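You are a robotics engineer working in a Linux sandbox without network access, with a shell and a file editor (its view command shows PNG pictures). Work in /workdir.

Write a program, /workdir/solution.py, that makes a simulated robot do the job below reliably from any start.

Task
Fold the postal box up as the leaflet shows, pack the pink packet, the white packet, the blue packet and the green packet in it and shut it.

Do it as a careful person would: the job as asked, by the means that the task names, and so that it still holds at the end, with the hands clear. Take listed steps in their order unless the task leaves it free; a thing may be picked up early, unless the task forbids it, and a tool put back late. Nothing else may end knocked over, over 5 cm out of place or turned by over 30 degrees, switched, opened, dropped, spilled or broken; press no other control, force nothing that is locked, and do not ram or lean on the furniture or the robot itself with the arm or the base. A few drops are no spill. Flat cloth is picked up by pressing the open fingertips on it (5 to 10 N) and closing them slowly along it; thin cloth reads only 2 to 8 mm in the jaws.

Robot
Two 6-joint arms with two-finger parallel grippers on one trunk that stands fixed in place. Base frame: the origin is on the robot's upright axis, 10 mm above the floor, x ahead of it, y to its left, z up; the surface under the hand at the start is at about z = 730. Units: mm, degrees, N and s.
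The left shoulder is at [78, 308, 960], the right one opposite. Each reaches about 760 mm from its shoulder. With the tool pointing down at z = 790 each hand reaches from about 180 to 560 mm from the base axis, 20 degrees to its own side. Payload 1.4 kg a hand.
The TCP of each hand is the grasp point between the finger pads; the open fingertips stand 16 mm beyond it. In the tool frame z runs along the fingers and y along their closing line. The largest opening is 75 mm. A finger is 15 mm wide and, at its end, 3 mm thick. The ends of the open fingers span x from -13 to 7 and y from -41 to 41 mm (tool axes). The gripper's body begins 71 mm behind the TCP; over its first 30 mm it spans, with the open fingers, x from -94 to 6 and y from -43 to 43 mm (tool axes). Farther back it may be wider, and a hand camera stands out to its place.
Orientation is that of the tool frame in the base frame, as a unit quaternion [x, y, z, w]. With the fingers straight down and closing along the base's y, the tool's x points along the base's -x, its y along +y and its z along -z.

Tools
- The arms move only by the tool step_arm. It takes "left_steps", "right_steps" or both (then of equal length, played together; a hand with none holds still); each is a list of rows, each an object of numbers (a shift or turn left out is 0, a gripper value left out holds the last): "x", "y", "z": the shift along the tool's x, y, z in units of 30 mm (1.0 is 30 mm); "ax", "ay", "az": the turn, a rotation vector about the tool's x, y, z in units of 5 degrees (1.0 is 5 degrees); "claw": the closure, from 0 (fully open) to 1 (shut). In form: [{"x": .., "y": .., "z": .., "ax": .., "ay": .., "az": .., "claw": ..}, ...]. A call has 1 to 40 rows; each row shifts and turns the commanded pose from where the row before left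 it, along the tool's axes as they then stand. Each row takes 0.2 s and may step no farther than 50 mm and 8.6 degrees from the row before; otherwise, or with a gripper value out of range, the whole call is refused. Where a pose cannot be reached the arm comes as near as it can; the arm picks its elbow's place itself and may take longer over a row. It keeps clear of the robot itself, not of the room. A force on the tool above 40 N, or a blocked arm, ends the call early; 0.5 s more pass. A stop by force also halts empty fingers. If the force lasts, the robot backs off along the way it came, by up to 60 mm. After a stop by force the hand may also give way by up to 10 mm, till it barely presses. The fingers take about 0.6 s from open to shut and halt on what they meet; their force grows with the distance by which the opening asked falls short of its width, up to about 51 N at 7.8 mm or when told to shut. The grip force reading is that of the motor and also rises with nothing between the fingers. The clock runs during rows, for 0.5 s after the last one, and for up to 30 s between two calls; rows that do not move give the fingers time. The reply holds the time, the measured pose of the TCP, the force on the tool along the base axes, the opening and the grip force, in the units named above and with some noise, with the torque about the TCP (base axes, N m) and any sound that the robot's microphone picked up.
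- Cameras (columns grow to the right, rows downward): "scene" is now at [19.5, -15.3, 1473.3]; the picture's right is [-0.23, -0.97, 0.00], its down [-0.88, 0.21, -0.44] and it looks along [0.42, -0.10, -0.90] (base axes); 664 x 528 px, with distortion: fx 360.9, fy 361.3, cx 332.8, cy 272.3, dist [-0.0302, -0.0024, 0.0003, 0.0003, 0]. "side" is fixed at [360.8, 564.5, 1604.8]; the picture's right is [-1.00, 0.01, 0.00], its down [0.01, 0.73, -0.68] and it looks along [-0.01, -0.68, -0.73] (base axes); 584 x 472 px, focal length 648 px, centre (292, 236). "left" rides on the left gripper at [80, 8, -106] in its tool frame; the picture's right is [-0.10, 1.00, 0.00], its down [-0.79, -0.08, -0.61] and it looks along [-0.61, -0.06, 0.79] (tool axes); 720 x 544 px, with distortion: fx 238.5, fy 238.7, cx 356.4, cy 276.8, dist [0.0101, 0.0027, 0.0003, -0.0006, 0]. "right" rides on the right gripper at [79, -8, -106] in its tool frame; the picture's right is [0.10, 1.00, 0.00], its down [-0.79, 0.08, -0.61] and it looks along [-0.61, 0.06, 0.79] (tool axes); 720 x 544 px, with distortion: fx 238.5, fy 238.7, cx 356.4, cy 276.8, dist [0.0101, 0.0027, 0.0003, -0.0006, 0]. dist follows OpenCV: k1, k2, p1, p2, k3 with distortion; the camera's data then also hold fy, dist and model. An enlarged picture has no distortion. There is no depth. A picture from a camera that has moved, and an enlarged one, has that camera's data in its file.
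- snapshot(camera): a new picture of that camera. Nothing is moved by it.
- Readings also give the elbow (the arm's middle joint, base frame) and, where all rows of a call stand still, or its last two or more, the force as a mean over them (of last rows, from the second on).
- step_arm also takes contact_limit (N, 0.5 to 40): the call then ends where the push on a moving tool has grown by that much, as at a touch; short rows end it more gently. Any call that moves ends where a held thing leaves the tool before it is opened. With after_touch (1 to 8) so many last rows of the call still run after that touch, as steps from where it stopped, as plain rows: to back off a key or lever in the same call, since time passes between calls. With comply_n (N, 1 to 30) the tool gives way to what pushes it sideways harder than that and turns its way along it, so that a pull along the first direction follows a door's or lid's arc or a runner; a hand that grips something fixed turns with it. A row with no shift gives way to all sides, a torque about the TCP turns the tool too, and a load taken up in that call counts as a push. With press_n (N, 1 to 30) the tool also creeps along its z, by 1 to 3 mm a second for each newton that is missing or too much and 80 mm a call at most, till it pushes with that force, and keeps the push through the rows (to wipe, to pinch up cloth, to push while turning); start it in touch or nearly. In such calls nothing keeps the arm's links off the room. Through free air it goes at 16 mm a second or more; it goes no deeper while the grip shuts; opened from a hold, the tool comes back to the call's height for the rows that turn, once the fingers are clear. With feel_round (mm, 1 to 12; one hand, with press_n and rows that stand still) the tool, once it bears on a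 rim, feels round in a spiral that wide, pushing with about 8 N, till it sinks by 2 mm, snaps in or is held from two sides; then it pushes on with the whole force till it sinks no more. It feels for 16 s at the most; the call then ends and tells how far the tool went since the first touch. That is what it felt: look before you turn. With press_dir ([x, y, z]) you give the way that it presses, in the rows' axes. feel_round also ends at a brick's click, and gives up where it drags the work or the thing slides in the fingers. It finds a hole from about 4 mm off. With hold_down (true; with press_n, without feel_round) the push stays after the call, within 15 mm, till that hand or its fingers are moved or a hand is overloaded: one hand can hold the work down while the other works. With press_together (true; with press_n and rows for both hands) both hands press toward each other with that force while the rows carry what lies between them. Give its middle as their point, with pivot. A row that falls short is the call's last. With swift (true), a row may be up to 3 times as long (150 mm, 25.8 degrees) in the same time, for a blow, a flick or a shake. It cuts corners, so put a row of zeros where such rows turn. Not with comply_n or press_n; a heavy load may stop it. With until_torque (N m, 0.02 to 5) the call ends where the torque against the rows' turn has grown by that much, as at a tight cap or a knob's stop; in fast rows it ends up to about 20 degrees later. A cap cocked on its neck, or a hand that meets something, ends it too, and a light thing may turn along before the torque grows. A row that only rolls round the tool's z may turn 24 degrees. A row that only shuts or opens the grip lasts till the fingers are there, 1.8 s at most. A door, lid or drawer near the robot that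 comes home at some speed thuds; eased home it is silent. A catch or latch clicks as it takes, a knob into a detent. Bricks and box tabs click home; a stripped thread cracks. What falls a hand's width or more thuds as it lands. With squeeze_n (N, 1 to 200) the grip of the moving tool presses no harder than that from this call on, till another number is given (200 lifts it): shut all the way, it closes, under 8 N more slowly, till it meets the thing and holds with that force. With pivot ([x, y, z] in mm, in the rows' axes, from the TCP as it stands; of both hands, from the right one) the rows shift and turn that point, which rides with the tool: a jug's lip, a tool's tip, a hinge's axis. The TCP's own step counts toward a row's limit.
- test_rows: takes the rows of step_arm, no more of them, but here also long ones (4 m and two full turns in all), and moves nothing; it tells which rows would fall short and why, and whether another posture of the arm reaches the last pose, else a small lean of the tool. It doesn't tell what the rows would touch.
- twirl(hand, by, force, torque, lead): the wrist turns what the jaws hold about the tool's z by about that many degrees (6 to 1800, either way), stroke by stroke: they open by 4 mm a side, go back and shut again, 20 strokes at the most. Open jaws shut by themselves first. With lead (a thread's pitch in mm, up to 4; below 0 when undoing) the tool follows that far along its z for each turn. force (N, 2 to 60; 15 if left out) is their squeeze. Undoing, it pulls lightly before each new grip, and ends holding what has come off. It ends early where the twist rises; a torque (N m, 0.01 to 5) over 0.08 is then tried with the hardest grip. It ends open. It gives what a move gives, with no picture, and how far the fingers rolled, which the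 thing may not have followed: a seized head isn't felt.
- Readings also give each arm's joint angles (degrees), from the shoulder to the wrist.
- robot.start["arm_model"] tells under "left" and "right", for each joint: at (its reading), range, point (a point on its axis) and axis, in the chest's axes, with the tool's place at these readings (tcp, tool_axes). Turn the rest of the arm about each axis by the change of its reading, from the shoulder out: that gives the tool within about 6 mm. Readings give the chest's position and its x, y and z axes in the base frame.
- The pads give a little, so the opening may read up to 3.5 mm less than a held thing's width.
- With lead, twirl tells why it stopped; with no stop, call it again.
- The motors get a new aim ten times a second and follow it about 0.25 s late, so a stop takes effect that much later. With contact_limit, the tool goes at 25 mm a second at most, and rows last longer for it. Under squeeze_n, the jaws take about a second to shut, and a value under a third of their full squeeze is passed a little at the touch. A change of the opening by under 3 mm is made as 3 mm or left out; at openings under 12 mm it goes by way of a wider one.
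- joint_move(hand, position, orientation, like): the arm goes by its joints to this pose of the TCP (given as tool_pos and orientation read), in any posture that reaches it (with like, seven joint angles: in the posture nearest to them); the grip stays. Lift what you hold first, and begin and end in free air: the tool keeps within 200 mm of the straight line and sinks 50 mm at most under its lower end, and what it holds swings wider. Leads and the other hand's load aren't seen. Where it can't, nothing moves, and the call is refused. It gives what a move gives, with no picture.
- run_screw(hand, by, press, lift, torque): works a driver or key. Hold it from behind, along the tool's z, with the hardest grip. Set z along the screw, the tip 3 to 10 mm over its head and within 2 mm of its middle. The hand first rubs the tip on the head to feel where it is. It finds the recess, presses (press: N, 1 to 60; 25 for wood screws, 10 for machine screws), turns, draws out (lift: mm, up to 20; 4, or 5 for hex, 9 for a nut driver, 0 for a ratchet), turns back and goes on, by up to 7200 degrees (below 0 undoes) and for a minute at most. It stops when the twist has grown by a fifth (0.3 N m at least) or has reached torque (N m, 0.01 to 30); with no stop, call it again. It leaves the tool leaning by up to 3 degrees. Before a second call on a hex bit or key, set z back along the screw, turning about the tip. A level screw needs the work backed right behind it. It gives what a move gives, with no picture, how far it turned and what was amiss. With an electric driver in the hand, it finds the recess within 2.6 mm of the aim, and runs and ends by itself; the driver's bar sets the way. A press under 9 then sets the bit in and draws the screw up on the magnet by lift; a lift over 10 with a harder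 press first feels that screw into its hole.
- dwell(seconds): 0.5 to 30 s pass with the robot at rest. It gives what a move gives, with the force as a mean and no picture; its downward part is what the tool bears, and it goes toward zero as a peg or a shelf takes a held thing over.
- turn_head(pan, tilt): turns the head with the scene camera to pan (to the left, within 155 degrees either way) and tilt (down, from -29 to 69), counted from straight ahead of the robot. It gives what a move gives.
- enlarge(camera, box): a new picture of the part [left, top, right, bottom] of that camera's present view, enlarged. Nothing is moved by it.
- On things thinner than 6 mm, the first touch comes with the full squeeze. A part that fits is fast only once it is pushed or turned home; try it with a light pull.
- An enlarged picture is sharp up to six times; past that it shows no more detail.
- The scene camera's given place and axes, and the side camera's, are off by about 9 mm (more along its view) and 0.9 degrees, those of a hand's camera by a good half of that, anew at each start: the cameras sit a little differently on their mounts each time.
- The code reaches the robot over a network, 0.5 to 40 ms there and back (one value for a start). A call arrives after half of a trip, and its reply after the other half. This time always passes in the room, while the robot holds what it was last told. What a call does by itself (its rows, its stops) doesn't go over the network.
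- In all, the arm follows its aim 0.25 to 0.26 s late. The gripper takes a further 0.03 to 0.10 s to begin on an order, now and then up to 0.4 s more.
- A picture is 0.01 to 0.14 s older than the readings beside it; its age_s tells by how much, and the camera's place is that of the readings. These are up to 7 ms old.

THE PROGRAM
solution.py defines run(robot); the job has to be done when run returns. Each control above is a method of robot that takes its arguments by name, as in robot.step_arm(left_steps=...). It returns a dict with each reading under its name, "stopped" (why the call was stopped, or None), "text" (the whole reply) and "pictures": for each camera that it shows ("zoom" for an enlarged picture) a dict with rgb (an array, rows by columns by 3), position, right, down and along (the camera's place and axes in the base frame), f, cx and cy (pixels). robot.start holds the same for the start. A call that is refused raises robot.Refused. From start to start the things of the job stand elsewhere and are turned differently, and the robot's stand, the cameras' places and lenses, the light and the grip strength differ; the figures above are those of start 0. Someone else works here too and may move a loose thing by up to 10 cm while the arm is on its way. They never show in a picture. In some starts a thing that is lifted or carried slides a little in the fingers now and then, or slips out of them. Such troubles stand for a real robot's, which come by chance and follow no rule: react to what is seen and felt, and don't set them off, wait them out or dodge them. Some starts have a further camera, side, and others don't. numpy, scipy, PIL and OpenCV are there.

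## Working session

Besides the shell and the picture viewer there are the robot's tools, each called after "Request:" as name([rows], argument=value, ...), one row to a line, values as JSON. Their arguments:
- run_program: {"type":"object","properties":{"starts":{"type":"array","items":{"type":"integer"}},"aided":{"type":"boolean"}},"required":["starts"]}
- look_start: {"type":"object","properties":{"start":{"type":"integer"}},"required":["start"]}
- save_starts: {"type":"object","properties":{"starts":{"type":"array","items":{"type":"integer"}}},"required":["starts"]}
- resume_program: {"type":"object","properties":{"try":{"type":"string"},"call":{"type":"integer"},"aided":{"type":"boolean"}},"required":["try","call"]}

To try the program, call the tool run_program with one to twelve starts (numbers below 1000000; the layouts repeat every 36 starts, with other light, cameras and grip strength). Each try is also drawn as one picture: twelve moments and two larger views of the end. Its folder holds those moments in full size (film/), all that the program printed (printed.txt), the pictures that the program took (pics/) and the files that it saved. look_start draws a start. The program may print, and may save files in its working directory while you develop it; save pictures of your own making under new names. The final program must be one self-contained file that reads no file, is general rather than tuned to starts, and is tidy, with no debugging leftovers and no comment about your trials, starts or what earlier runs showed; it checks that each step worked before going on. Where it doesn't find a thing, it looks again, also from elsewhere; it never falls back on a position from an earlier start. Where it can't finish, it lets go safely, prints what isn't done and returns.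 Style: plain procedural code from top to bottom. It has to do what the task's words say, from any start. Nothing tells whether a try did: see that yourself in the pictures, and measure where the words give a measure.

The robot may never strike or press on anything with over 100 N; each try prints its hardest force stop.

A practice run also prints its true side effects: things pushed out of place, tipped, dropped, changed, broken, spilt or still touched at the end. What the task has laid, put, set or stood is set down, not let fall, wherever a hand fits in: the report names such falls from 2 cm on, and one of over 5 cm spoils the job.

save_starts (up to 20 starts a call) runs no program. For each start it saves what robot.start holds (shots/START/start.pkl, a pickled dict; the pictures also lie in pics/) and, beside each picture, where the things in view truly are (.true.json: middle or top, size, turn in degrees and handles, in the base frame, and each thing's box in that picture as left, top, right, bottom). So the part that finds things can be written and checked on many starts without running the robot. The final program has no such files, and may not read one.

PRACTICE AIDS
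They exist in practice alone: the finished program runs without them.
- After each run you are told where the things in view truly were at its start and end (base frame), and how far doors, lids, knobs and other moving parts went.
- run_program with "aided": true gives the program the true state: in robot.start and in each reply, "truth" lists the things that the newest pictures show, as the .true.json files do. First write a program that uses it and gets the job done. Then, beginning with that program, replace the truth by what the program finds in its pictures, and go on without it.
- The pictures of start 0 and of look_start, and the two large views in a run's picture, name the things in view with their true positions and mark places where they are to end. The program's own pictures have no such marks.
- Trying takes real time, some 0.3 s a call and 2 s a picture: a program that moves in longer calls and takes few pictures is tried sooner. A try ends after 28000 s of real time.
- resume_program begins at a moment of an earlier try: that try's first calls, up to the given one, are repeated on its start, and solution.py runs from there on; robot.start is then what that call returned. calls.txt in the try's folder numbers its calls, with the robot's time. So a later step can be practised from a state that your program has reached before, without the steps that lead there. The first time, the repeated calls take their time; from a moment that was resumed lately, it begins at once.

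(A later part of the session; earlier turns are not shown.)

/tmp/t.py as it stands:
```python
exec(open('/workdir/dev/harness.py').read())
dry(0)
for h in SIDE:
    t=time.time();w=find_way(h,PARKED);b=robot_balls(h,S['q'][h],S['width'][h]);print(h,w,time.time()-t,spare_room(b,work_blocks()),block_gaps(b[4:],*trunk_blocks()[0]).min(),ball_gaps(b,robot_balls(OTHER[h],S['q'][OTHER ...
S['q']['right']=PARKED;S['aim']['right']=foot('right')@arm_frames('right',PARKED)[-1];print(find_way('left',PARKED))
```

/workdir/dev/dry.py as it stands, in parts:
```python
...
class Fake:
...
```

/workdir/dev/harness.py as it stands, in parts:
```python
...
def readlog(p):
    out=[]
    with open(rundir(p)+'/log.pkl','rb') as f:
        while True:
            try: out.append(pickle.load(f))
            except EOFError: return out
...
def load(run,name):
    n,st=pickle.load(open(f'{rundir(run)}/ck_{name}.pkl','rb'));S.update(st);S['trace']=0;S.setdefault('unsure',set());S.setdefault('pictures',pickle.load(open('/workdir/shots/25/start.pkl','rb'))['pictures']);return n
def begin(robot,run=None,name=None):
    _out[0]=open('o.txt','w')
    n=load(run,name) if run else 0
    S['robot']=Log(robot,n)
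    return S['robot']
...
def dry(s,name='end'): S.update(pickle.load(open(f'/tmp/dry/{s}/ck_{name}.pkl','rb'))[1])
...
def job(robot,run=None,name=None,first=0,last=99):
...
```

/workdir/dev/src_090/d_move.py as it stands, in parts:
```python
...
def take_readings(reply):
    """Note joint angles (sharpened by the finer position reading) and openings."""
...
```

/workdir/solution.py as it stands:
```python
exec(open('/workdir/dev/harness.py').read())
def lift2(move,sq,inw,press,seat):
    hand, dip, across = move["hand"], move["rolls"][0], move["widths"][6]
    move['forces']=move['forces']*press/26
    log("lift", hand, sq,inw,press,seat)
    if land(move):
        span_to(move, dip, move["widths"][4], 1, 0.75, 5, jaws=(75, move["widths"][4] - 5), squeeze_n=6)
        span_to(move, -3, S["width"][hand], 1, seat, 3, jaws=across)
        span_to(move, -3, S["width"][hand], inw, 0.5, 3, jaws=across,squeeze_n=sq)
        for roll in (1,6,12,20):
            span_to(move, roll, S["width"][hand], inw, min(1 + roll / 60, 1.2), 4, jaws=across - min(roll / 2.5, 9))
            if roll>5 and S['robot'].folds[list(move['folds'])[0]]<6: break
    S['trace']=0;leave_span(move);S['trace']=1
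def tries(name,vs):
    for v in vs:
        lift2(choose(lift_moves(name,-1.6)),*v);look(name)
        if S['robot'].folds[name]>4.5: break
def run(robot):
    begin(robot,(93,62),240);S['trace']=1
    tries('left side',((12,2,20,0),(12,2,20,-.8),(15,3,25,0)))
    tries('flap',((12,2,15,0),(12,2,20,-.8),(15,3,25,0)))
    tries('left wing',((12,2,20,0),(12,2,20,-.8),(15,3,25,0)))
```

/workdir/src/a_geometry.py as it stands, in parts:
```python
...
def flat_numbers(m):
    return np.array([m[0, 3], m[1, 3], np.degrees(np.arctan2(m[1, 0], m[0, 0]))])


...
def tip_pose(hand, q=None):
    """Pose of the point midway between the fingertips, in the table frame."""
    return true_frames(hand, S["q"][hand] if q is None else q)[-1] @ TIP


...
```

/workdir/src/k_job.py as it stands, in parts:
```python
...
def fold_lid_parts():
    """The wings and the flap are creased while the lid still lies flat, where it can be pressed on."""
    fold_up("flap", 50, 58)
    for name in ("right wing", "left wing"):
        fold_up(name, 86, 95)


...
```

```bash
cd /workdir; sed -n '/^def search_packet/,/^def /p' src/c_camera.py; grep -n "^def " src/c_camera.py src/a_geometry.py; diff dev/src_088/h_fold.py src/h_fold.py | grep -n -i -B3 -A22 "heel" | head -80
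```

```text
def search_packet(picture, camera, maps, name, near=None):
    """A packet is a block of its colour with a white label on top, and table or card around it."""
    half = np.array(PACKETS[name]) / 2
    points = grid(np.arange(-55, 56, 5), np.arange(-45, 46, 5), [half[2]])
    beyond = (np.abs(points[:, :2]) - half[:2]).max(1)
    label = (np.abs(points[:, :2]) < (17, 12)).all(1)
    body, ring = (beyond < 0) & ~label, (beyond > 3) & (beyond < 18)
    points[label, 2] *= 2
    weights = np.c_[body / body.sum() - ring / ring.sum(), 0.5 * label / label.sum(), ring / ring.sum() - body / body.sum()]
    spots = grid(np.arange(190, 900, 10), np.arange(-700, 700, 10), [half[2]])
    if near is not None:
        spots = spots[norm(spots[:, :2] - near[:2, 3], axis=1) < 45]
    ground = maps["table"] + maps["card"]
    pixels = to_pixels(picture, carry(inv(camera), spots))
    blob = sample(cv2.blur(maps[name] - ground, (15, 15)) + cv2.blur(ground - maps[name], (45, 45)), pixels)
    guesses = np.vstack([grid([x], [y], np.arange(0, 180, 20)) for x, y, _ in spots[np.argsort(-blob)[:80]]])
    return search(picture, camera, [maps[name], maps["white"], ground], points, weights / 2.5, guesses, (4, 4, 9))


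def search_leaflet(picture, maps):
src/c_camera.py:3:def stated_pose(picture):
src/c_camera.py:11:def to_pixels(picture, points):
src/c_camera.py:23:def sample(image, pixels):
src/c_camera.py:36:def colour_maps(picture):
src/c_camera.py:48:def free_edges(poses):
src/c_camera.py:56:def trace_rim(picture, maps, poses, edges, reach):
src/c_camera.py:83:def rim_errors(picture, poses, traced):
src/c_camera.py:88:def fit_view(picture, view, reaches=(40, 30, 20, 12, 8, 5, 4)):
src/c_camera.py:102:def edge_map(picture):
src/c_camera.py:109:def likeness(picture, card, edges, poses):
src/c_camera.py:122:def hand_camera(hand, q, cal=None):
src/c_camera.py:128:def fit_arm(hand, sights):
src/c_camera.py:145:def search(picture, camera, layers, points, weights, guesses, spread):
src/c_camera.py:159:def search_box(picture, maps, guesses):
src/c_camera.py:167:def search_packet(picture, camera, maps, name, near=None):
src/c_camera.py:186:def search_leaflet(picture, maps):
src/a_geometry.py:26:def turn(axis, degrees):
src/a_geometry.py:37:def shift(*xyz):
src/a_geometry.py:45:def motion(x):
src/a_geometry.py:52:def unmotion(m):
src/a_geometry.py:56:def carry(m, points):
src/a_geometry.py:61:def unit(v):
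src/a_geometry.py:66:def flat_pose(x, y, yaw):
src/a_geometry.py:70:def flat_numbers(m):
src/a_geometry.py:74:def grid(*axes):
src/a_geometry.py:78:def between(a, b, step, turn_step=6.0):
src/a_geometry.py:96:def arm_frames(hand, q):
src/a_geometry.py:110:def arm_joints(hand, tcp):
src/a_geometry.py:131:def foot(hand):
src/a_geometry.py:135:def weight_torques(hand, q):
src/a_geometry.py:156:def true_foot(hand, cal):
src/a_geometry.py:160:def true_frames(hand, q, cal=None):
src/a_geometry.py:167:def tip_pose(hand, q=None):
src/a_geometry.py:172:def tip_joints(hand, tip):
src/a_geometry.py:179:def joint_room(q):
47->                       np.c_[fx, 0 * x, fz], folds={"front": front, "top": top, "inner": inner})
48->             for hand, along, heading, lean in product(SIDE, (0, -22, 22, -45, 45), (90, -90), (-25, -12, 0, 12))]
49-340,342c340,341
50:<     """Hold the doubled wall so that its tabs stand over their slots, and press on its top with the heel of the hand."""
51-<     hand = move["hand"]
52-<     upright, leaning = shift([(0, 0, 3), (0, 0, -32)]) @ S["box"] @ move["tips"][-3:-1]
53----
54->     """Stroke down the doubled wall, with the fingers so far apart that the tabs stand over their slots."""
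55->     hand, low = move["hand"], S["box"] @ move["tips"][-2]
56-344c343
57-<     slide(hand, shift(0, 0, 3) @ leaning, 3)
58----
59->     slide(hand, shift(0, 0, 14) @ low, 4)
60-346,350c345,348
61-<     for press in (8, 15, 20, 24, 28, 31):
62-<         if S["clicks"] > 1 or not follow(hand, [tip_joints(hand, leaning)], (0, 0, -press), (-92, 0, -85)):
63-<             break
64:<         log("heel", press, S["reply"][hand + "_ft_force"], S["reply"][hand + "_finger_force"], S["width"][hand], here(hand), S["robot"].folds.get("top"))
65-<     slide(hand, upright, 3)
66----
67->     log("pinch", opening, S["width"][hand], S["reply"][hand + "_finger_force"], [S["robot"].folds.get(k) for k in ("front", "top", "inner")])
68->     slide(hand, low, 1.5, (0, 0, -min(3 + 0.6 * S["reply"][hand + "_finger_force"], 16)), jaws=opening)
69->     log("down", S["width"][hand], S["reply"][hand + "_finger_force"], here(hand), [S["robot"].folds.get(k) for k in ("front", "top", "inner")])
70->     slide(hand, low)
71-355c353
72-<     hand, last = move["hand"], len(move["tips"]) - 3
73----
74->     hand, last = move["hand"], len(move["tips"]) - 2
75-362c360
76-<         for opening in (8, 8.5, 7.5, 8.8, 8, 7, 9.3, 8):
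77----
78->         for opening in (8.3, 8, 8.6, 7.7, 8.2, 9, 7.2) * 2:
```

```bash
cd /workdir; ls -la /tmp/dry/2/log.pkl /tmp/dry/6/log.pkl; sleep 2; ls -la /tmp/dry/2/log.pkl; df -h /tmp | tail -1; kill -INT 11170; sleep 2; kill 11164; kill -INT 11197; sleep 3; pkill -f dry.py; sleep 1; tail -40 /tmp/dryall.txt
```

```text
-rw-r--r-- 1 agent agent 570824 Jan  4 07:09 /tmp/dry/2/log.pkl
-rw-r--r-- 1 agent agent 642158 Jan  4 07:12 /tmp/dry/6/log.pkl
-rw-r--r-- 1 agent agent 570824 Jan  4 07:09 /tmp/dry/2/log.pkl
/dev/vda        252G  9.3G   72G  12% /
0 88 s place 6 tow 6 aside 3 draw 0 low push22 push22 lead26 | ok ['12']
3 79 s place 7 tow 6 aside 1 draw 1 low push13 lead22 push26 | ok ['12']
4 48 s place 5 tow 4 aside 1 draw 1 low push4 lead29 push31 | ok ['12']
5 62 s place 3 tow 2 aside 2 draw 1 low push14 lead23 lift29 | ok ['12']
```

```bash
cd /workdir; pgrep -af dry.py; pkill -9 -f dry.py; cat > solution.py <<'E'
exec(open('/workdir/dev/harness.py').read())
def run(robot): job(robot)
E
cat > /tmp/hang.py <<'E'
import faulthandler,sys
faulthandler.dump_traceback_later(25,exit=True)
s=open('/workdir/dev/dry.py').read().split("LAYOUT=int(os")[0]
exec(s)
import os
os.makedirs('/tmp/dry/x',exist_ok=True);os.chdir('/tmp/dry/x')
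dry(6,'s5');begin(Fake());fold_lid_parts()
E
OMP_NUM_THREADS=1 python3 /tmp/hang.py 2>&1 | tail -20; sed -n 20,125p src/a_geometry.py; sed -n 160,183p src/a_geometry.py
```

```text
class GiveUp(Exception):
    """A step cannot be done."""


# ---------------------------------------------------------------- rigid transforms

def turn(axis, degrees):
    """4x4 turn(s) about coordinate axis 0, 1 or 2."""
    a = np.radians(degrees)
    m = np.zeros(np.shape(a) + (4, 4)) + EYE
    i, j = (axis + 1) % 3, (axis + 2) % 3
    m[..., i, i] = m[..., j, j] = np.cos(a)
    m[..., j, i] = np.sin(a)
    m[..., i, j] = -np.sin(a)
    return m


def shift(*xyz):
    """4x4 shift(s), from three numbers or an array of vectors."""
    v = np.asarray(xyz if len(xyz) == 3 else xyz[0], float)
    m = np.zeros(v.shape[:-1] + (4, 4)) + EYE
    m[..., :3, 3] = v
    return m


def motion(x):
    """4x4 from a shift and a rotation vector in degrees."""
    m = shift(x[:3])
    m[:3, :3] = cv2.Rodrigues(np.radians(np.asarray(x[3:6], float)))[0]
    return m


def unmotion(m):
    return np.r_[m[:3, 3], np.degrees(Rotation.from_matrix(m[:3, :3]).as_rotvec())]


def carry(m, points):
    """Points under one transform, or under each of several."""
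    return np.asarray(points, float) @ np.swapaxes(m[..., :3, :3], -1, -2) + (m[:3, 3] if m.ndim == 2 else m[..., None, :3, 3])


def unit(v):
    v = np.asarray(v, float)
    return v / (norm(v, axis=-1, keepdims=True) + 1e-9)


def flat_pose(x, y, yaw):
    return shift(np.stack([x, y, 0 * x], -1)) @ turn(2, yaw)


def flat_numbers(m):
    return np.array([m[0, 3], m[1, 3], np.degrees(np.arctan2(m[1, 0], m[0, 0]))])


def grid(*axes):
    return np.stack(np.meshgrid(*axes, indexing="ij"), -1).reshape(-1, len(axes)).astype(float)


def between(a, b, step, turn_step=6.0):
    """Poses along the straight line from a (left out) to b."""
    spin = unmotion(inv(a) @ b)[3:]
    way = b[:3, 3] - a[:3, 3]
    n = int(max(norm(way) / step, norm(spin) / turn_step)) + 1
    return [shift(way * k / n) @ a @ motion(np.r_[0, 0, 0, spin * k / n]) for k in range(1, n + 1)]


# ---------------------------------------------------------------- the arms

SIDE = {"left": 1, "right": -1}
OTHER = {"left": "right", "right": "left"}
JOINT_LOW = np.array([-148, -88, 2, -88, 2, -118.0])
JOINT_HIGH = np.array([173, 118, 175, 88, 178, 118.0])
TOOL = shift(166.3, 0, -44) @ turn(1, 90)
TIP = shift(0, 0, 14)


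def arm_frames(hand, q):
    """Frames of the six links and of the TCP, counted from the arm's foot."""
    s = SIDE[hand]
    q = np.asarray(q, float)
    frames = [turn(2, -s * q[..., 0])]
    for link in (shift(20, 0, 0) @ turn(1, q[..., 1]),
                 shift(0, 0, 264) @ turn(1, q[..., 2] - 90),
                 shift(245, 0, 60) @ turn(1, q[..., 3]),
                 shift(74, 0, 0) @ turn(2, s * (q[..., 4] - 90)),
                 turn(0, -s * q[..., 5]), TOOL):
        frames.append(frames[-1] @ link)
    return frames


def arm_joints(hand, tcp):
    """Joint angles for TCP pose(s) counted from the arm's foot; NaN where out of reach."""
    s = SIDE[hand]
    wrist = tcp @ inv(TOOL)
    x, y, z = np.moveaxis(wrist[..., :3, 3], -1, 0)
    swing = np.degrees(np.arctan2(y, x))
    m = turn(2, -swing) @ wrist
    yaw = np.arcsin(np.clip(m[..., 1, 0], -1, 1))
    pitch = np.arctan2(-m[..., 2, 0], m[..., 0, 0])
    roll = np.arctan2(-m[..., 1, 2], m[..., 1, 1])
    out = np.hypot(x, y) - 20 - 74 * np.cos(pitch)
    up = z + 74 * np.sin(pitch)
    fore = np.hypot(245, 60)
    c = (out ** 2 + up ** 2 - 264 ** 2 - fore ** 2) / (2 * 264 * fore)
    bend = np.arccos(np.where(np.abs(c) < 1, c, np.nan))
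    shoulder = np.degrees(np.arctan2(out, up) - np.arctan2(fore * np.sin(bend), 264 + fore * c))
def true_frames(hand, q, cal=None):
    """Link and TCP frames in the table frame, for joint readings q."""
    cal = S["cal"][hand] if cal is None else cal
    base = true_foot(hand, cal)
    return [base @ f for f in arm_frames(hand, q + cal[6:12] + cal[12:18] * weight_torques(hand, q))]


def tip_pose(hand, q=None):
    """Pose of the point midway between the fingertips, in the table frame."""
    return true_frames(hand, S["q"][hand] if q is None else q)[-1] @ TIP


def tip_joints(hand, tip):
    """Joint readings at which the fingertips truly have the given pose(s)."""
    cal = S["cal"][hand]
    q = arm_joints(hand, inv(true_foot(hand, cal)) @ np.asarray(tip) @ inv(TIP)) - cal[6:12]
    return q - cal[12:18] * weight_torques(hand, q)


def joint_room(q):
    """Degrees left to the nearest joint limit (a stretched elbow counts as one)."""
    low = JOINT_LOW + [0, 0, 20, 0, 15, 0]
    high = JOINT_HIGH - [0, 0, 0, 0, 15, 0]
    return np.nan_to_num(np.minimum(q - low, high - q), nan=-99).min(-1)
```

```bash
cd /workdir; sed -n '/^def lift_moves/,/^def nip_moves/p;/^def lift(/,/^def nip(/p' dev/src_090/h_fold.py; ls runs | tail -12; ls runs/094*/; cat runs/094*/solution.py 2>/dev/null | head -60; cat dev/ed.py
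```

```text
def lift_moves(name, dip=-2.0, roll=44):
    """Close the jaws on the edge of a panel that lies low, the outer finger dipping to it, and roll the hand inward."""
    start, length = S["folds"][name], panel_length(name)
    across = length * np.cos(np.radians(start))
    inside = 61 - across if start > 10 else 4 if name == "inner" else 12
    span = inside + across
    rows = [(dip, 75, start), (dip, span, start), (roll / 2, span - 5, start + 0.8 * roll), (roll, across, start + 12 + roll),
            (0, span + 8, start + 20)]
    return span_moves(name, inside, rows, 25 if start < 15 else 20)


def nip_moves(name, end):
def lift(move):
    """The jaws are not told to shut, or the inner finger would slide on across the crease."""
    hand, press, dip, across = move["hand"], -move["forces"][3][2], move["rolls"][0], move["widths"][6]
    log("lift", hand, move["score"])
    park(*SIDE)
    if land(move):
        span_to(move, dip, move["widths"][4], 1, 0.75, 5, jaws=(75, move["widths"][4] - 5), squeeze_n=press)
        span_to(move, dip, S["width"][hand], 0.22 * press, 0.9, 5, jaws=across)
        for roll in (1, 6, *np.linspace(15, move["rolls"].max(), 4)):
            inward, share = 0.22 * press - roll / 20, min(1 + roll / 60, 1.2)
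            if S["width"][hand] < across - 7 or not span_to(move, roll, S["width"][hand], inward, share, 5, jaws=across - min(roll / 2.5, 9)):
                break
    leave_span(move)


def nip(move):
084_start25
085_start25
086_start25
087_start25
088_start25
089_start25
090_start37
090_start62
091_start62
092_start62
093_start62
094_start62
calls.txt
ck_257.pkl
ck_273.pkl
ck_290.pkl
ck_307.pkl
ck_323.pkl
ck_340.pkl
ck_357.pkl
film
film.png
log.pkl
looks.pkl
o.txt
pics
printed.txt
solution.py
exec(open('/workdir/dev/harness.py').read())
def lift2(move,sq,inw,press,seat):
    hand, dip, across = move["hand"], move["rolls"][0], move["widths"][6]
    move['forces']=move['forces']*press/26
    log("lift", hand, sq,inw,press,seat)
    if land(move):
        span_to(move, dip, move["widths"][4], 1, 0.75, 5, jaws=(75, move["widths"][4] - 5), squeeze_n=6)
        span_to(move, -3, S["width"][hand], 1, seat, 3, jaws=across)
        span_to(move, -3, S["width"][hand], inw, 0.5, 3, jaws=across,squeeze_n=sq)
        for roll in (1,6,12,20):
            span_to(move, roll, S["width"][hand], inw, min(1 + roll / 60, 1.2), 4, jaws=across - min(roll / 2.5, 9))
            if roll>5 and S['robot'].folds[list(move['folds'])[0]]<6: break
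    S['trace']=0;leave_span(move);S['trace']=1
def tries(name,vs):
    for v in vs:
        lift2(choose(lift_moves(name,-1.6)),*v);look(name)
        if S['robot'].folds[name]>4.5: break
def run(robot):
    begin(robot,(93,62),240);S['trace']=1
    tries('left side',((12,2,20,0),(12,2,20,-.8),(15,3,25,0)))
    tries('flap',((12,2,15,0),(12,2,20,-.8),(15,3,25,0)))
    tries('left wing',((12,2,20,0),(12,2,20,-.8),(15,3,25,0)))
# tiny edit helper: from ed import *; rep('h', old, new)
import glob
def path(k): return glob.glob(f'/workdir/src/{k}_*.py')[0] if len(k)==1 else k
def rep(k,a,b):
    p=path(k);s=open(p).read();assert s.count(a)==1,(s.count(a),a);open(p,'w').write(s.replace(a,b))
def put(k,name,text):
    "replace top-level def name (or append)"
    import re
    p=path(k);s=open(p).read();m=re.search(r'^def '+name+r'\(.*?(?=^\S|\Z)',s,re.S|re.M) if name else None
    text=text.strip('\n')
    if m: s=s[:m.start()]+(text+'\n\n\n' if text else '')+s[m.end():]
    else: assert not name,name;s=s.rstrip('\n')+'\n\n\n'+text
    open(p,'w').write(s.rstrip('\n')+'\n')
```

```bash
cd /workdir; dev/s 90
```

```text
090_start37 blank 85 leaflet [731 -320 -109] 130 cal left 11 24 cal right 11 35 liftR55 RS 18; liftR55 RS 33; nipR55 RS 58; nipR55 RS 74; nipR56 RS 76; nipR56 RS 78; liftR53 LS 0; liftR53 STOPPED@242 stopped in row 3 right hand: the force on the tool passed its limit at 45 N the readings a LS 17; liftR55 LS 31; nipR56 LS 55; nipR58 LS 71; nipR59 LS 75; nipR59 LS 78; nipR59 LS 78; <0@380 506s>
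 place[470 -210 96] 20 aside pink [407 38 31] left [440 600 38] 58 there pink [2 1 -1] 86 grip pink left 57 44 put pink 44 [686 493 7] [687 491 5] aside green [570 18 109] left [540 590 31] 53 there green [-2 -1 -2] 77 grip green left 53 41 put green 41 [738 403 10] [738 403 6] tow RS 78; pushL37 LS 69 LFE 76;  pushL47 RS 69 RFE 76;  place[470 -110 78] 36 tow RS 78; pushR44 LS 67 LBE 79;  pushR46 RS 68 RBE 78; <4@531 806s>
 LS 79; RS 79; place[470 -210 102] 39 tow RS 79; liftR54 inner 14; pushL41 front 48 top 1 inner 20; place[450 -90 84] 43 tow RS 79; LS 79; place[530 -50 72] 19 aside blue [525 140 80] left [600 160 -14] 35 there blue [-50 -32 2] 74 packet unseen blue 57 aside blue [525 140 80] left [600 160 -14] 35 there blue [-44 -43 11] 38 packet unseen blue 57 aside blue [525 140 80] left [600 160 -14] 35 there blue [-51 -40 35] 34 packet unseen blue 57 aside blue [525 140 80] left [600 160 -14] 35 there blue [-49 -42 14] 40 packet unseen blue 57 aside blue [525 140 80] left [600 160 -14] 35 there blue [-52 -39 35] 34 packet unseen blue 57 aside blue [525 140 80] left [600 160 -14] 35 there blue [-49 -42 14] 39 packet unseen blue 57 aside blue [525 140 80] left [600 160 -14] 35 there blue [-51 -40 36] 34 packet unseen blue 57 aside blue [525 140 80] left [600 160 -14] 35 there blue [-50 -41 32] 35 packet unseen blue 57 aside blue [525 140 80] left [600 160 -14] 35 there blue [-50 -41 35] 35 packet unseen blue 57 aside blue [525 140 80] left [600 160 -14] 35 there blue [-51 -39 32] 34 tow RS 79; leadL27 front 49 top 45 inner 17; place[450 -90 84] 43 tow RS 79; LS 79; rollL41 front 51 top 45 inner 25; rollL41 front 52 top 45 inner 26; rollL41 STOPPED@820 stopped in row 2 right hand: the force on the tool passed its limit at 40 N the readings a front 52 top 45 inner 26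; rollL34 down 8.9 26.4 [89.1 43.5 23.1] [90.0 69.2 110.8] down 8.9 23.1 [88.8 42.8 21.8] [90.0 69.5 110.6] down 9.2 13.6 [89.9 41. 23.1] [90.0 71.8 108.3] down 8.9 26.3 [89.6 45.1 22.3] [90.0 69.1 110.9] down 8.9 23.1 [89.3 43.2 23.3] [90.0 69.6 110.4] down 8.5 50.1 [88.7 42.9 23.6] [90.0 68.7 111.3] down 8.9 30.6 [88.5 44.1 22.7] [90.0 69.8 110.3] down 8.9 23.8 [89.4 45.4 22.7] [90.0 70.2 109.8] down 8.9 32.4 [88.5 44.9 23.] [90.0 70.2 109.9] down 8.5 52.6 [87.6 45.6 22.4] [90.0 70.0 110.1] down 9.2 11.9 [89. 46. 20.6] [90.0 76.3 104.0] down 8.9 30.5 [86.8 45.3 26.7] [89.7 75.9 104.4] down 8.5 53.5 [86.7 45.1 25.] [89.7 75.9 104.4] down 8.9 32.6 [87.5 45. 23.9] [89.8 75.4 104.9] front 90 top 75 inner 104 ERR[2.7 0.7 -0.1]@941; <5@941 1525s>
 liftR59 flap 18 ERR[2.7 0.7 -0.]@961; liftR59 flap 33; nipR59 flap 52 ERR[4.4 0.5 0.4]@1003; liftR28 RW 19; place[570 -90 60] 39 tow RS 90; liftR51 RW 35; nipR53 RW 67; nipR58 RW 87; liftR54 STOPPED@1112 stopped in row 5 right hand: the arm was blocked hand on something outside; the commanded  STOPPED@1113 stopped in row 8 right hand: the force on the tool passed its limit at 48 N the readings a LW 19; liftR56 LW 32; nipR58 LW 67; nipR59 LW 91; <6@1187 1909s>
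 leadR34 back 6 lid 10; leadR31 back 7 lid 11; leadR30 back 8 lid 12; leadR30 back 8 lid 13; leadR30 back 8 lid 12; leadR30 back 9 lid 13; GIVEUP@1340 the back wall does not come up
090_start62 blank 78 leaflet [460 -300 -131] 100 leaflet [460 -301 -131] 102 leaflet [460 -302 -131] 92 cal left 11 39 cal right 11 39 liftR58 RS 0; liftR58 RS 4; liftR58 RS 3; liftR58 STOPPED@157 stopped in row 5 right hand: the force on the tool passed its limit at 40 N the readings a RS 6; liftR59 RS 20; liftR59 RS 35; nipR59 RS 58; nipR59 RS 73; nipR59 RS 75; nipR59 RS 77; nipR59 RS 78; place[330 -50 72] 41 tow RS 78; liftR59 LS 0; liftR59 LS 0; liftR59 LS 0; liftR59 LS 14; liftR59 LS 28; liftR59 LS 45; nipR59 LS 62; nipL58 LS 75; nipL59 LS 77; nipL59 LS 77; nipL59 LS 78; nipL59 LS 78; <0@574 811s>
 pushL45 LS 68 LFE 76;  place[350 -10 72] 38 tow LS 79; pushL45 RS 69 RFE 76;  pushR44 LS 74 LBE 80;  place[430 -90 30] 25 tow LS 79; pushL31 RS 75 RBE 83; <4@702 1150s>
 RS 79; place[330 -130 60] 40 tow LS 79; liftL55 inner 16; pushL40 front 48 top 1 inner 19; LS 79; RS 79; leadL28 front 33 top 52 inner 17; rollL39 front 46 top 52 inner 33; rollL40 down 9.9 10.4 [94.2 -2.6 18.8] [89.9 69.4 109.2] down 8.9 25.0 [94.3 -2.6 22.3] [90.4 70.5 109.6] down 9.2 8.4 [94.4 -3.3 20.3] [90.2 78.1 102.2] heard: click click down 9.2 13.8 [94.4 -1.9 20.5] [90.2 79.9 100.5] front 90 top 79 inner 100; <5@912 1466s>
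 place[390 10 66] 43 tow front 90; liftR46 flap 18; liftR45 flap 35; nipR54 flap 57; place[510 -30 42] 36 tow RS 91; liftR46 RW 18; liftR38 RW 34; nipR55 RW 72; nipR59 RW 91; place[390 10 66] 43 tow RS 91; liftR58 LW 0; liftR58 LW 15; liftR59 LW 26; liftR58 LW 38; nipR58 LW 74; nipR59 LW 90; <6@1212 1952s>
 place[430 30 72] 37 tow RS 91; leadR42 back 9 lid 6; pushR7 back 25 lid 7; <7@1276 2063s>
 there pink [5 3 1] 80 grip pink left 25 42 put pink 42 [22 32 20] [22 35 15]  there white [-2 1 0] 88 grip white left 44 42 put white 42 [-46 45 11] [-46 43 11]  there blue [-4 5 1] 86 grip blue left 57 45 put blue 45 [22 -48 6] [24 -51 5]  place[428 27 73] -99 draw green 82 [707 40 -120] [612 143 -120] there green [-1 1 -2] 78 place[428 27 73] -99 draw green 82 [711 39 -120] [616 142 -120] there green [-0 0 -5] 77 place[428 27 73] -99 draw green 82 [710 39 -120] [615 142 -120] there green [0 0 2] 78 place[428 27 73] -99 draw green 74 [718 35 -120] [623 138 -120] there green [-1 0 1] 78 place[428 27 73] -99 draw green 75 [718 35 -120] [623 138 -120] there green [-0 0 -1] 77 place[428 27 73] -99 draw green 75 [718 35 -120] [623 138 -120] there green [-0 -1 -5] 78 place[428 27 73] -99 draw green 74 [718 35 -120] [623 138 -120] there green [0 1 -1] 78 place[428 27 73] -99 draw green 74 [718 35 -120] [623 138 -120] there green [1 0 -1] 78 place[428 27 73] -99 draw green 75 [718 35 -120] [623 138 -120] there green [0 0 -7] 78 place[428 27 73] -99 draw green 75 [718 35 -120] [623 138 -120] there green [0 -0 -0] 77 GIVEUP@1385 the green packet is not in the box
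```

```bash
cd /workdir; cat dev/t.py; grep -n "roll" runs/090_start62/o.txt runs/090_start37/o.txt; python3 dev/t.py 90,62 90,62 823 left front,top,inner,left_front_ear 830 895
```

```text
# python3 dev/t.py run ckrun ck hand folds a b
exec(open('/workdir/dev/harness.py').read())
r,cr,ck,h,names,a,b=sys.argv[1:8]
P=lambda s:tuple(s.split(',')) if ',' in s else s
load(P(cr),ck)
R=lambda v:' '.join(f'{x:.0f}' for x in v)
for n,c,k,x in readlog(P(r)):
    f=truefolds(x.get('truth') or []);v=[f.get(a.replace('_',' '),np.nan) for a in names.split(',')];bx=truebox(x.get('truth') or [])
    if int(a)<=n<=int(b) and h+'_steps' in k:
        take_readings(x);B=S['T']@flat_pose(*bx[0][:2],bx[1]) if bx else S['box'];T=inv(B)@tip_pose(h)
        print(n,R(v),'| w',x[h+'_width'],round(x[h+'_finger_force']),'| F',R(S['box'][:3,:3].T@x[h+'_ft_force']),'| at',R(T[:3,3]),'y',R(T[:3,1]*57),'z',R(T[:3,2]*57),'| box',R(flat_numbers(inv(S['box'])@B)),bx and bx[2],(x["stopped"] or '')[30:60])
runs/090_start62/o.txt:122:[823] roll left 39.1
runs/090_start62/o.txt:125:[856] roll left 40.4
runs/090_start62/o.txt:138:[912] DONE 5 roll the front wall over the ears 1466
runs/090_start37/o.txt:133:[738] roll left 41.8
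runs/090_start37/o.txt:135:[770] roll left 41.8
runs/090_start37/o.txt:137:[801] roll left 41.8
runs/090_start37/o.txt:140:[832] roll left 34.7
runs/090_start37/o.txt:175:[941] DONE 5 roll the front wall over the ears 1525
830 41 55 18 76 | w 43.6 0 | F 2 -5 -2 | at 132 40 52 y 38 0 -42 z -41 -11 -38 | box 0 1 0 0 
831 51 59 19 76 | w 43.6 0 | F 2 -7 -3 | at 114 39 56 y 39 -0 -42 z -41 -11 -38 | box 0 1 0 0 
832 58 60 20 78 | w 43.9 0 | F 4 -4 -1 | at 101 38 59 y 39 -0 -42 z -41 -12 -38 | box 0 1 0 0 
834 80 48 18 92 | w 43.6 0 | F 5 -3 2 | at 85 38 66 y 38 1 -42 z -41 -11 -38 | box -1 1 0 0 
835 83 47 18 94 | w 43.6 0 | F 5 3 4 | at 82 38 65 y 41 -0 -39 z -38 -11 -40 | box -1 1 0 0 
836 84 50 19 98 | w 43.6 0 | F 3 -2 8 | at 78 38 60 y 49 -0 -29 z -29 -11 -48 | box -1 1 0 0 
837 90 55 24 109 | w 39.3 0 | F 2 5 18 | at 74 39 54 y 55 -1 -16 z -16 -12 -53 | box -1 1 0 0 
839 87 65 31 105 | w 36.3 0 | F 2 9 24 | at 79 38 48 y 57 -1 -4 z -5 -12 -56 | box -1 1 0 0 
840 77 81 33 89 | w 33.0 3 | F 1 6 29 | at 87 38 44 y 57 -1 2 z 2 -12 -56 | box -1 1 0 0 
841 78 77 40 89 | w 26.7 11 | F 1 5 30 | at 88 37 45 y 57 -0 2 z 2 -12 -56 | box -1 1 0 0 
842 79 71 50 89 | w 19.1 18 | F 3 4 30 | at 89 37 46 y 57 -1 0 z -0 -12 -56 | box -1 1 0 0 
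843 85 78 51 89 | w 11.6 12 | F 3 6 34 | at 88 39 42 y 57 -1 -0 z -1 -12 -56 | box -1 1 0 0 
844 84 71 37 89 | w 9.2 0 | F 1 -0 3 | at 90 37 54 y 57 -0 -0 z -0 -13 -56 | box -1 1 0 0 the held thing left the tool; 
845 83 70 37 89 | w 9.2 0 | F 2 1 3 | at 89 37 54 y 57 -1 -0 z -1 -13 -56 | box -1 1 0 0 
846 81 68 37 88 | w 32.3 0 | F 0 -4 2 | at 92 36 54 y 57 -0 -1 z -1 -13 -55 | box -5 -0 0 0 
847 46 52 33 76 | w 32.3 0 | F -0 1 -2 | at 103 36 109 y 57 -1 -0 z -0 -12 -56 | box -13 0 1 0 
850 46 52 33 76 | w 32.3 0 | F 1 -2 -0 | at 508 353 287 y 19 54 -1 z 10 -4 -56 | box -13 0 1 0 
861 46 52 33 76 | w 44.2 0 | F -3 0 -3 | at 509 354 292 y 19 54 -0 z 11 -4 -56 | box -13 0 1 0 
862 46 52 33 76 | w 44.2 0 | F 1 -1 2 | at 153 -6 90 y 39 -0 -42 z -38 -24 -35 | box -13 0 1 0 
863 46 52 33 76 | w 44.2 0 | F 0 -1 2 | at 133 -3 50 y 39 0 -42 z -38 -24 -35 | box -13 0 1 0 
864 48 52 33 77 | w 44.2 0 | F 1 -3 -2 | at 117 -2 53 y 39 0 -42 z -38 -23 -35 | box -13 0 1 0 
865 52 54 33 78 | w 44.2 0 | F 2 2 -2 | at 107 -4 57 y 39 -0 -42 z -38 -24 -35 | box -13 0 1 0 
866 65 53 33 82 | w 44.2 0 | F 4 -3 1 | at 97 -5 63 y 38 0 -42 z -38 -24 -35 | box -13 0 1 0 
868 86 43 30 100 | w 44.2 0 | F 5 2 5 | at 80 -4 67 y 37 -1 -43 z -40 -23 -34 | box -13 0 1 0 
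869 87 42 29 101 | w 44.2 0 | F 2 5 2 | at 79 -5 66 y 42 -1 -39 z -36 -23 -38 | box -13 0 1 0 
870 86 44 38 99 | w 41.6 1 | F 1 1 3 | at 79 -8 53 y 50 -1 -28 z -26 -25 -45 | box -13 0 1 0 
871 91 50 45 108 | w 39.6 5 | F 0 4 10 | at 75 -8 46 y 55 -1 -16 z -15 -24 -49 | box -13 0 1 0 
873 91 51 48 108 | w 36.6 2 | F 0 4 15 | at 76 -7 47 y 57 -1 -6 z -5 -24 -51 | box -13 0 1 0 
874 91 45 59 107 | w 34.3 8 | F 2 5 20 | at 76 -7 46 y 57 -0 -1 z -1 -24 -52 | box -13 0 1 0 
875 89 91 70 90 | w 24.8 10 | F -3 1 6 | at 83 2 9 y 57 -0 2 z 1 -23 -52 | box -13 0 1 0 
876 90 70 106 90 | w 15.8 0 | F -0 1 0 | at 88 2 10 y 57 -0 0 z -0 -23 -52 | box -13 0 1 0 the held thing left the tool; 
877 90 70 106 90 | w 15.8 0 | F -0 2 1 | at 90 1 10 y 57 1 2 z 2 -24 -52 | box -6 -1 0 0 
879 90 70 108 90 | w 11.2 7 | F 3 4 -3 | at 86 1 11 y 57 1 2 z 2 -24 -52 | box -4 -1 0 0 
880 90 70 108 90 | w 10.9 5 | F 3 5 -4 | at 85 1 14 y 57 1 1 z 1 -23 -52 | box -4 -1 0 1 
881 90 70 108 90 | w 13.9 0 | F 2 3 -2 | at 85 -0 14 y 57 1 1 z 1 -23 -52 | box -4 -1 0 0 
882 90 70 108 90 | w 13.9 1 | F -0 -2 -3 | at 84 -1 26 y 57 1 1 z 2 -23 -52 | box -4 -1 0 0 
883 90 69 109 90 | w 9.9 11 | F 1 -2 -0 | at 85 -1 26 y 57 1 2 z 2 -24 -52 | box -4 -1 0 0 
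884 90 69 109 90 | w 9.9 10 | F 2 0 14 | at 85 1 19 y 57 1 1 z 2 -24 -52 | box -4 -1 0 0 
885 90 71 109 90 | w 9.2 8 | F 4 9 5 | at 86 -1 20 y 57 1 1 z 2 -24 -52 | box -4 -1 0 0 
886 90 70 108 90 | w 13.5 0 | F 2 4 1 | at 84 -2 18 y 57 1 1 z 1 -24 -52 | box -4 -1 0 0 
887 90 70 108 90 | w 13.5 0 | F 0 1 -3 | at 85 -2 27 y 57 1 1 z 1 -24 -52 | box -4 -1 0 0 
888 90 69 111 90 | w 8.9 24 | F 1 1 -0 | at 86 -2 27 y 57 1 1 z 1 -24 -52 | box -4 -1 0 0 
889 90 70 110 90 | w 8.9 25 | F -0 3 22 | at 85 1 22 y 57 1 1 z 1 -24 -52 | box -4 -1 0 0 
890 90 71 109 90 | w 8.9 25 | F 2 -2 9 | at 85 -1 25 y 57 1 1 z 1 -24 -52 | box -4 -1 0 0 
891 90 70 108 90 | w 12.9 0 | F -0 -0 3 | at 84 -0 14 y 57 1 1 z 1 -24 -52 | box -4 -1 0 0 
892 90 70 108 90 | w 12.9 0 | F 1 -1 -2 | at 85 -1 26 y 57 1 1 z 1 -24 -52 | box -4 -1 0 0 
893 90 70 110 90 | w 9.2 8 | F 2 1 0 | at 86 -1 26 y 57 1 1 z 2 -24 -52 | box -4 -1 0 0 
894 90 78 102 90 | w 9.2 8 | F 0 1 12 | at 85 0 20 y 57 1 1 z 1 -24 -52 | box -4 -1 0 0 
895 90 78 102 90 | w 9.2 8 | F 1 2 6 | at 85 -1 21 y 57 1 1 z 1 -24 -52 | box -4 -1 0 0 
```

```bash
cd /workdir; grep -n "draw" runs/090_start62/o.txt | head -3; cat > dev/x.py <<'E'
exec(open('/workdir/dev/harness.py').read())
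load((90,62),'end')
R=lambda v:' '.join(f'{x:.0f}' for x in v)
for n,c,k,x in readlog((90,62)):
    if 1313<=n<=1328:
        if 'left_tool_pos' in x: take_readings(x)
        p=[t for t in x.get('truth') or [] if t['name']=='packet' and abs(sorted(t['size'])[0]-28)<1]
        for h in SIDE:
            if h+'_steps' in k: T=tip_pose(h);print(n,h,R(T[:3,3]),'x',R(T[:3,0]*57),'z',R(T[:3,2]*57),'F',R(x[h+'_ft_force']),'q',R(S['q'][h]),p and (R(p[0]['centre']),p[0]['yaw'],p[0].get('tilt')))
print(S['table_z'],flat_numbers(S['packets']['green']))
E
python3 dev/x.py
```

```text
214:[1316] draw green 82.7 [ 707.5   40.6 -120. ] [ 612.8  143.6 -120. ]
217:[1324] draw green 82.7 [ 711.3   39.5 -120. ] [ 616.4  142.4 -120. ]
220:[1331] draw green 82.7 [ 710.1   39.2 -120. ] [ 615.3  142.3 -120. ]
1313 left 478 36 77 x -53 16 -13 z 13 -4 -55 F 1 1 -2 q 32 53 58 54 93 18 ('718 30 762', 75.0, 0)
1314 left 242 486 293 x -41 -38 -11 z 9 7 -56 F 4 2 4 q -45 -0 85 82 90 -0 ('718 30 762', 75.0, 0)
1317 left 241 485 293 x -41 -38 -11 z 9 7 -56 F 1 0 2 q -45 -0 85 82 90 -0 ('718 30 762', 75.0, 0)
1318 left 707 37 81 x -28 -49 0 z 38 -22 -36 F -14 5 3 q 16 71 45 13 79 84 ('718 30 762', 75.0, 0)
1320 left 704 39 41 x -28 -49 0 z 38 -22 -37 F -7 1 2 q 16 74 48 8 79 84 ('718 30 762', 75.0, 0)
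1321 left 591 146 1 x -28 -50 1 z 35 -21 -40 F 3 -2 -2 q 6 53 99 -15 73 76 ('722 30 762', 75.0, 0)
1322 left 609 143 73 x -28 -50 -0 z 38 -21 -37 F -0 -1 -3 q 6 45 97 -11 72 77 ('722 30 762', 75.0, 0)
1323 left 239 487 296 x -41 -38 -12 z 9 8 -56 F -3 -4 -5 q -46 -1 85 82 90 -0 ('722 30 762', 75.0, 0)
1325 left 708 37 78 x -29 -49 0 z 38 -22 -37 F -6 2 1 q 16 71 44 14 78 84 ('722 30 762', 75.0, 0)
1327 left 708 39 42 x -28 -49 0 z 38 -22 -37 F -6 2 2 q 16 75 44 10 79 84 ('722 30 762', 75.0, 0)
1328 left 596 141 2 x -28 -50 1 z 35 -21 -40 F 5 -1 -1 q 7 54 97 -14 73 77 ('721 29 762', 69.0, 0)
747.7200490009328 [719.2  27.6  72.5]
```

```bash
cd /workdir; sed -n 1,47p src/c_camera.py; sed -n 145,166p src/c_camera.py
```

```text
# ---------------------------------------------------------------- pictures

def stated_pose(picture):
    """The camera's pose in the base frame, as the robot states it."""
    m = shift(picture["position"])
    axes = np.array([picture["right"], picture["down"], picture["along"]]).T
    m[:3, :3] = Rotation.from_matrix(axes).as_matrix()
    return m


def to_pixels(picture, points):
    """Pixels of points that are given in the camera's frame."""
    z = np.maximum(points[..., 2], 1)
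    x, y = points[..., 0] / z, points[..., 1] / z
    if picture.get("dist") is not None:
        k1, k2, p1, p2, k3 = picture["dist"]
        r = np.minimum(x * x + y * y, 4)
        g = 1 + k1 * r + k2 * r * r + k3 * r ** 3
        x, y = (x * g + 2 * p1 * x * y + p2 * (r + 2 * x * x), y * g + p1 * (r + 2 * y * y) + 2 * p2 * x * y)
    return np.stack([picture["cx"] + picture["f"] * x, picture["cy"] + picture.get("fy", picture["f"]) * y], -1) - 0.5


def sample(image, pixels):
    """Image values at pixel positions of any shape; zero outside the image."""
    xy = np.clip(pixels, -1e4, 1e4).astype(np.float32)
    grid = xy.reshape(-1, xy.shape[-2], 2)
    values = cv2.remap(image, grid[..., 0], grid[..., 1], cv2.INTER_LINEAR)
    return values.reshape(xy.shape[:-1] + image.shape[2:])


# Log ratios of red to green and of green to blue, counted from the table's; tolerance; least log brightness.
HUES = {"table": (0, 0, 0.15, -1.3), "card": (0.44, 0.17, 0.18, -1.5), "white": (0.24, -0.15, 0.13, -0.1),
        "pink": (0.72, -0.3, 0.28, -1.5), "blue": (-0.2, -0.7, 0.45, -1.5), "green": (-0.6, 0.38, 0.48, -1.5)}


def colour_maps(picture):
    """A mask for each of the hues, and how much redder than the table each pixel is."""
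    rgb = cv2.GaussianBlur(picture["rgb"].astype(np.float32), (0, 0), 0.8) + 2
    logs = np.log(np.dstack([rgb[..., :2] / rgb[..., 1:], rgb[..., 1]]))
    green = (logs[..., 1] - logs[..., 0] > 0.25) & (logs[..., 0] < -0.1) & (logs[..., 2] > 3)
    table = np.median(logs[green], 0) if green.mean() > 0.02 else np.float32([-0.25, 0.14, 4.4])
    red, yellow, light = np.moveaxis(logs - table, -1, 0)
    maps = {name: np.float32((np.hypot(red - a, yellow - b) < spread) & (light > least))
            for name, (a, b, spread, least) in HUES.items()}
    return {**maps, "redness": rgb[..., 0] - np.exp(table[0]) * rgb[..., 1], "light": light}


def search(picture, camera, layers, points, weights, guesses, spread):
    """The flat pose, near one of the guesses (x, y, yaw), at which the points best agree with the layers of a
    picture, each point having a weight for each layer. Also gives the agreement."""
    rng = np.random.default_rng(0)
    layers = np.atleast_3d(cv2.GaussianBlur(np.dstack(layers), (0, 0), 1))
    for shrink in 0.65 ** np.arange(8):
        scores = np.concatenate([
            sample(layers, to_pixels(picture, carry(inv(camera) @ flat_pose(*some.T), points))).reshape(len(some), -1)
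            @ np.ravel(weights) for some in np.array_split(guesses, len(guesses) // 500 + 1)])
        best = guesses[np.argsort(-scores)[:12]]
        guesses = np.vstack([best, *best + rng.normal(size=(25, len(best), 3)) * spread * shrink])
    return flat_pose(*best[0]), scores.max()


def search_box(picture, maps, guesses):
    points = grid(np.arange(-420, 250, 18), np.arange(-216, 217, 18), [CARD])
    view = inv(S["scene"]) @ S["box"]
    inside = np.isfinite(panel_hits(pose_stack(view, S["folds"]), carry(view, points))).any(0)
    near = ndimage.binary_dilation(inside.reshape(-1, 25), iterations=2).ravel()
    return search(picture, S["scene"], [maps["card"] - maps["table"]], points[near], (2 * inside[near] - 1) / near.sum(), guesses, (15, 15, 5))
```

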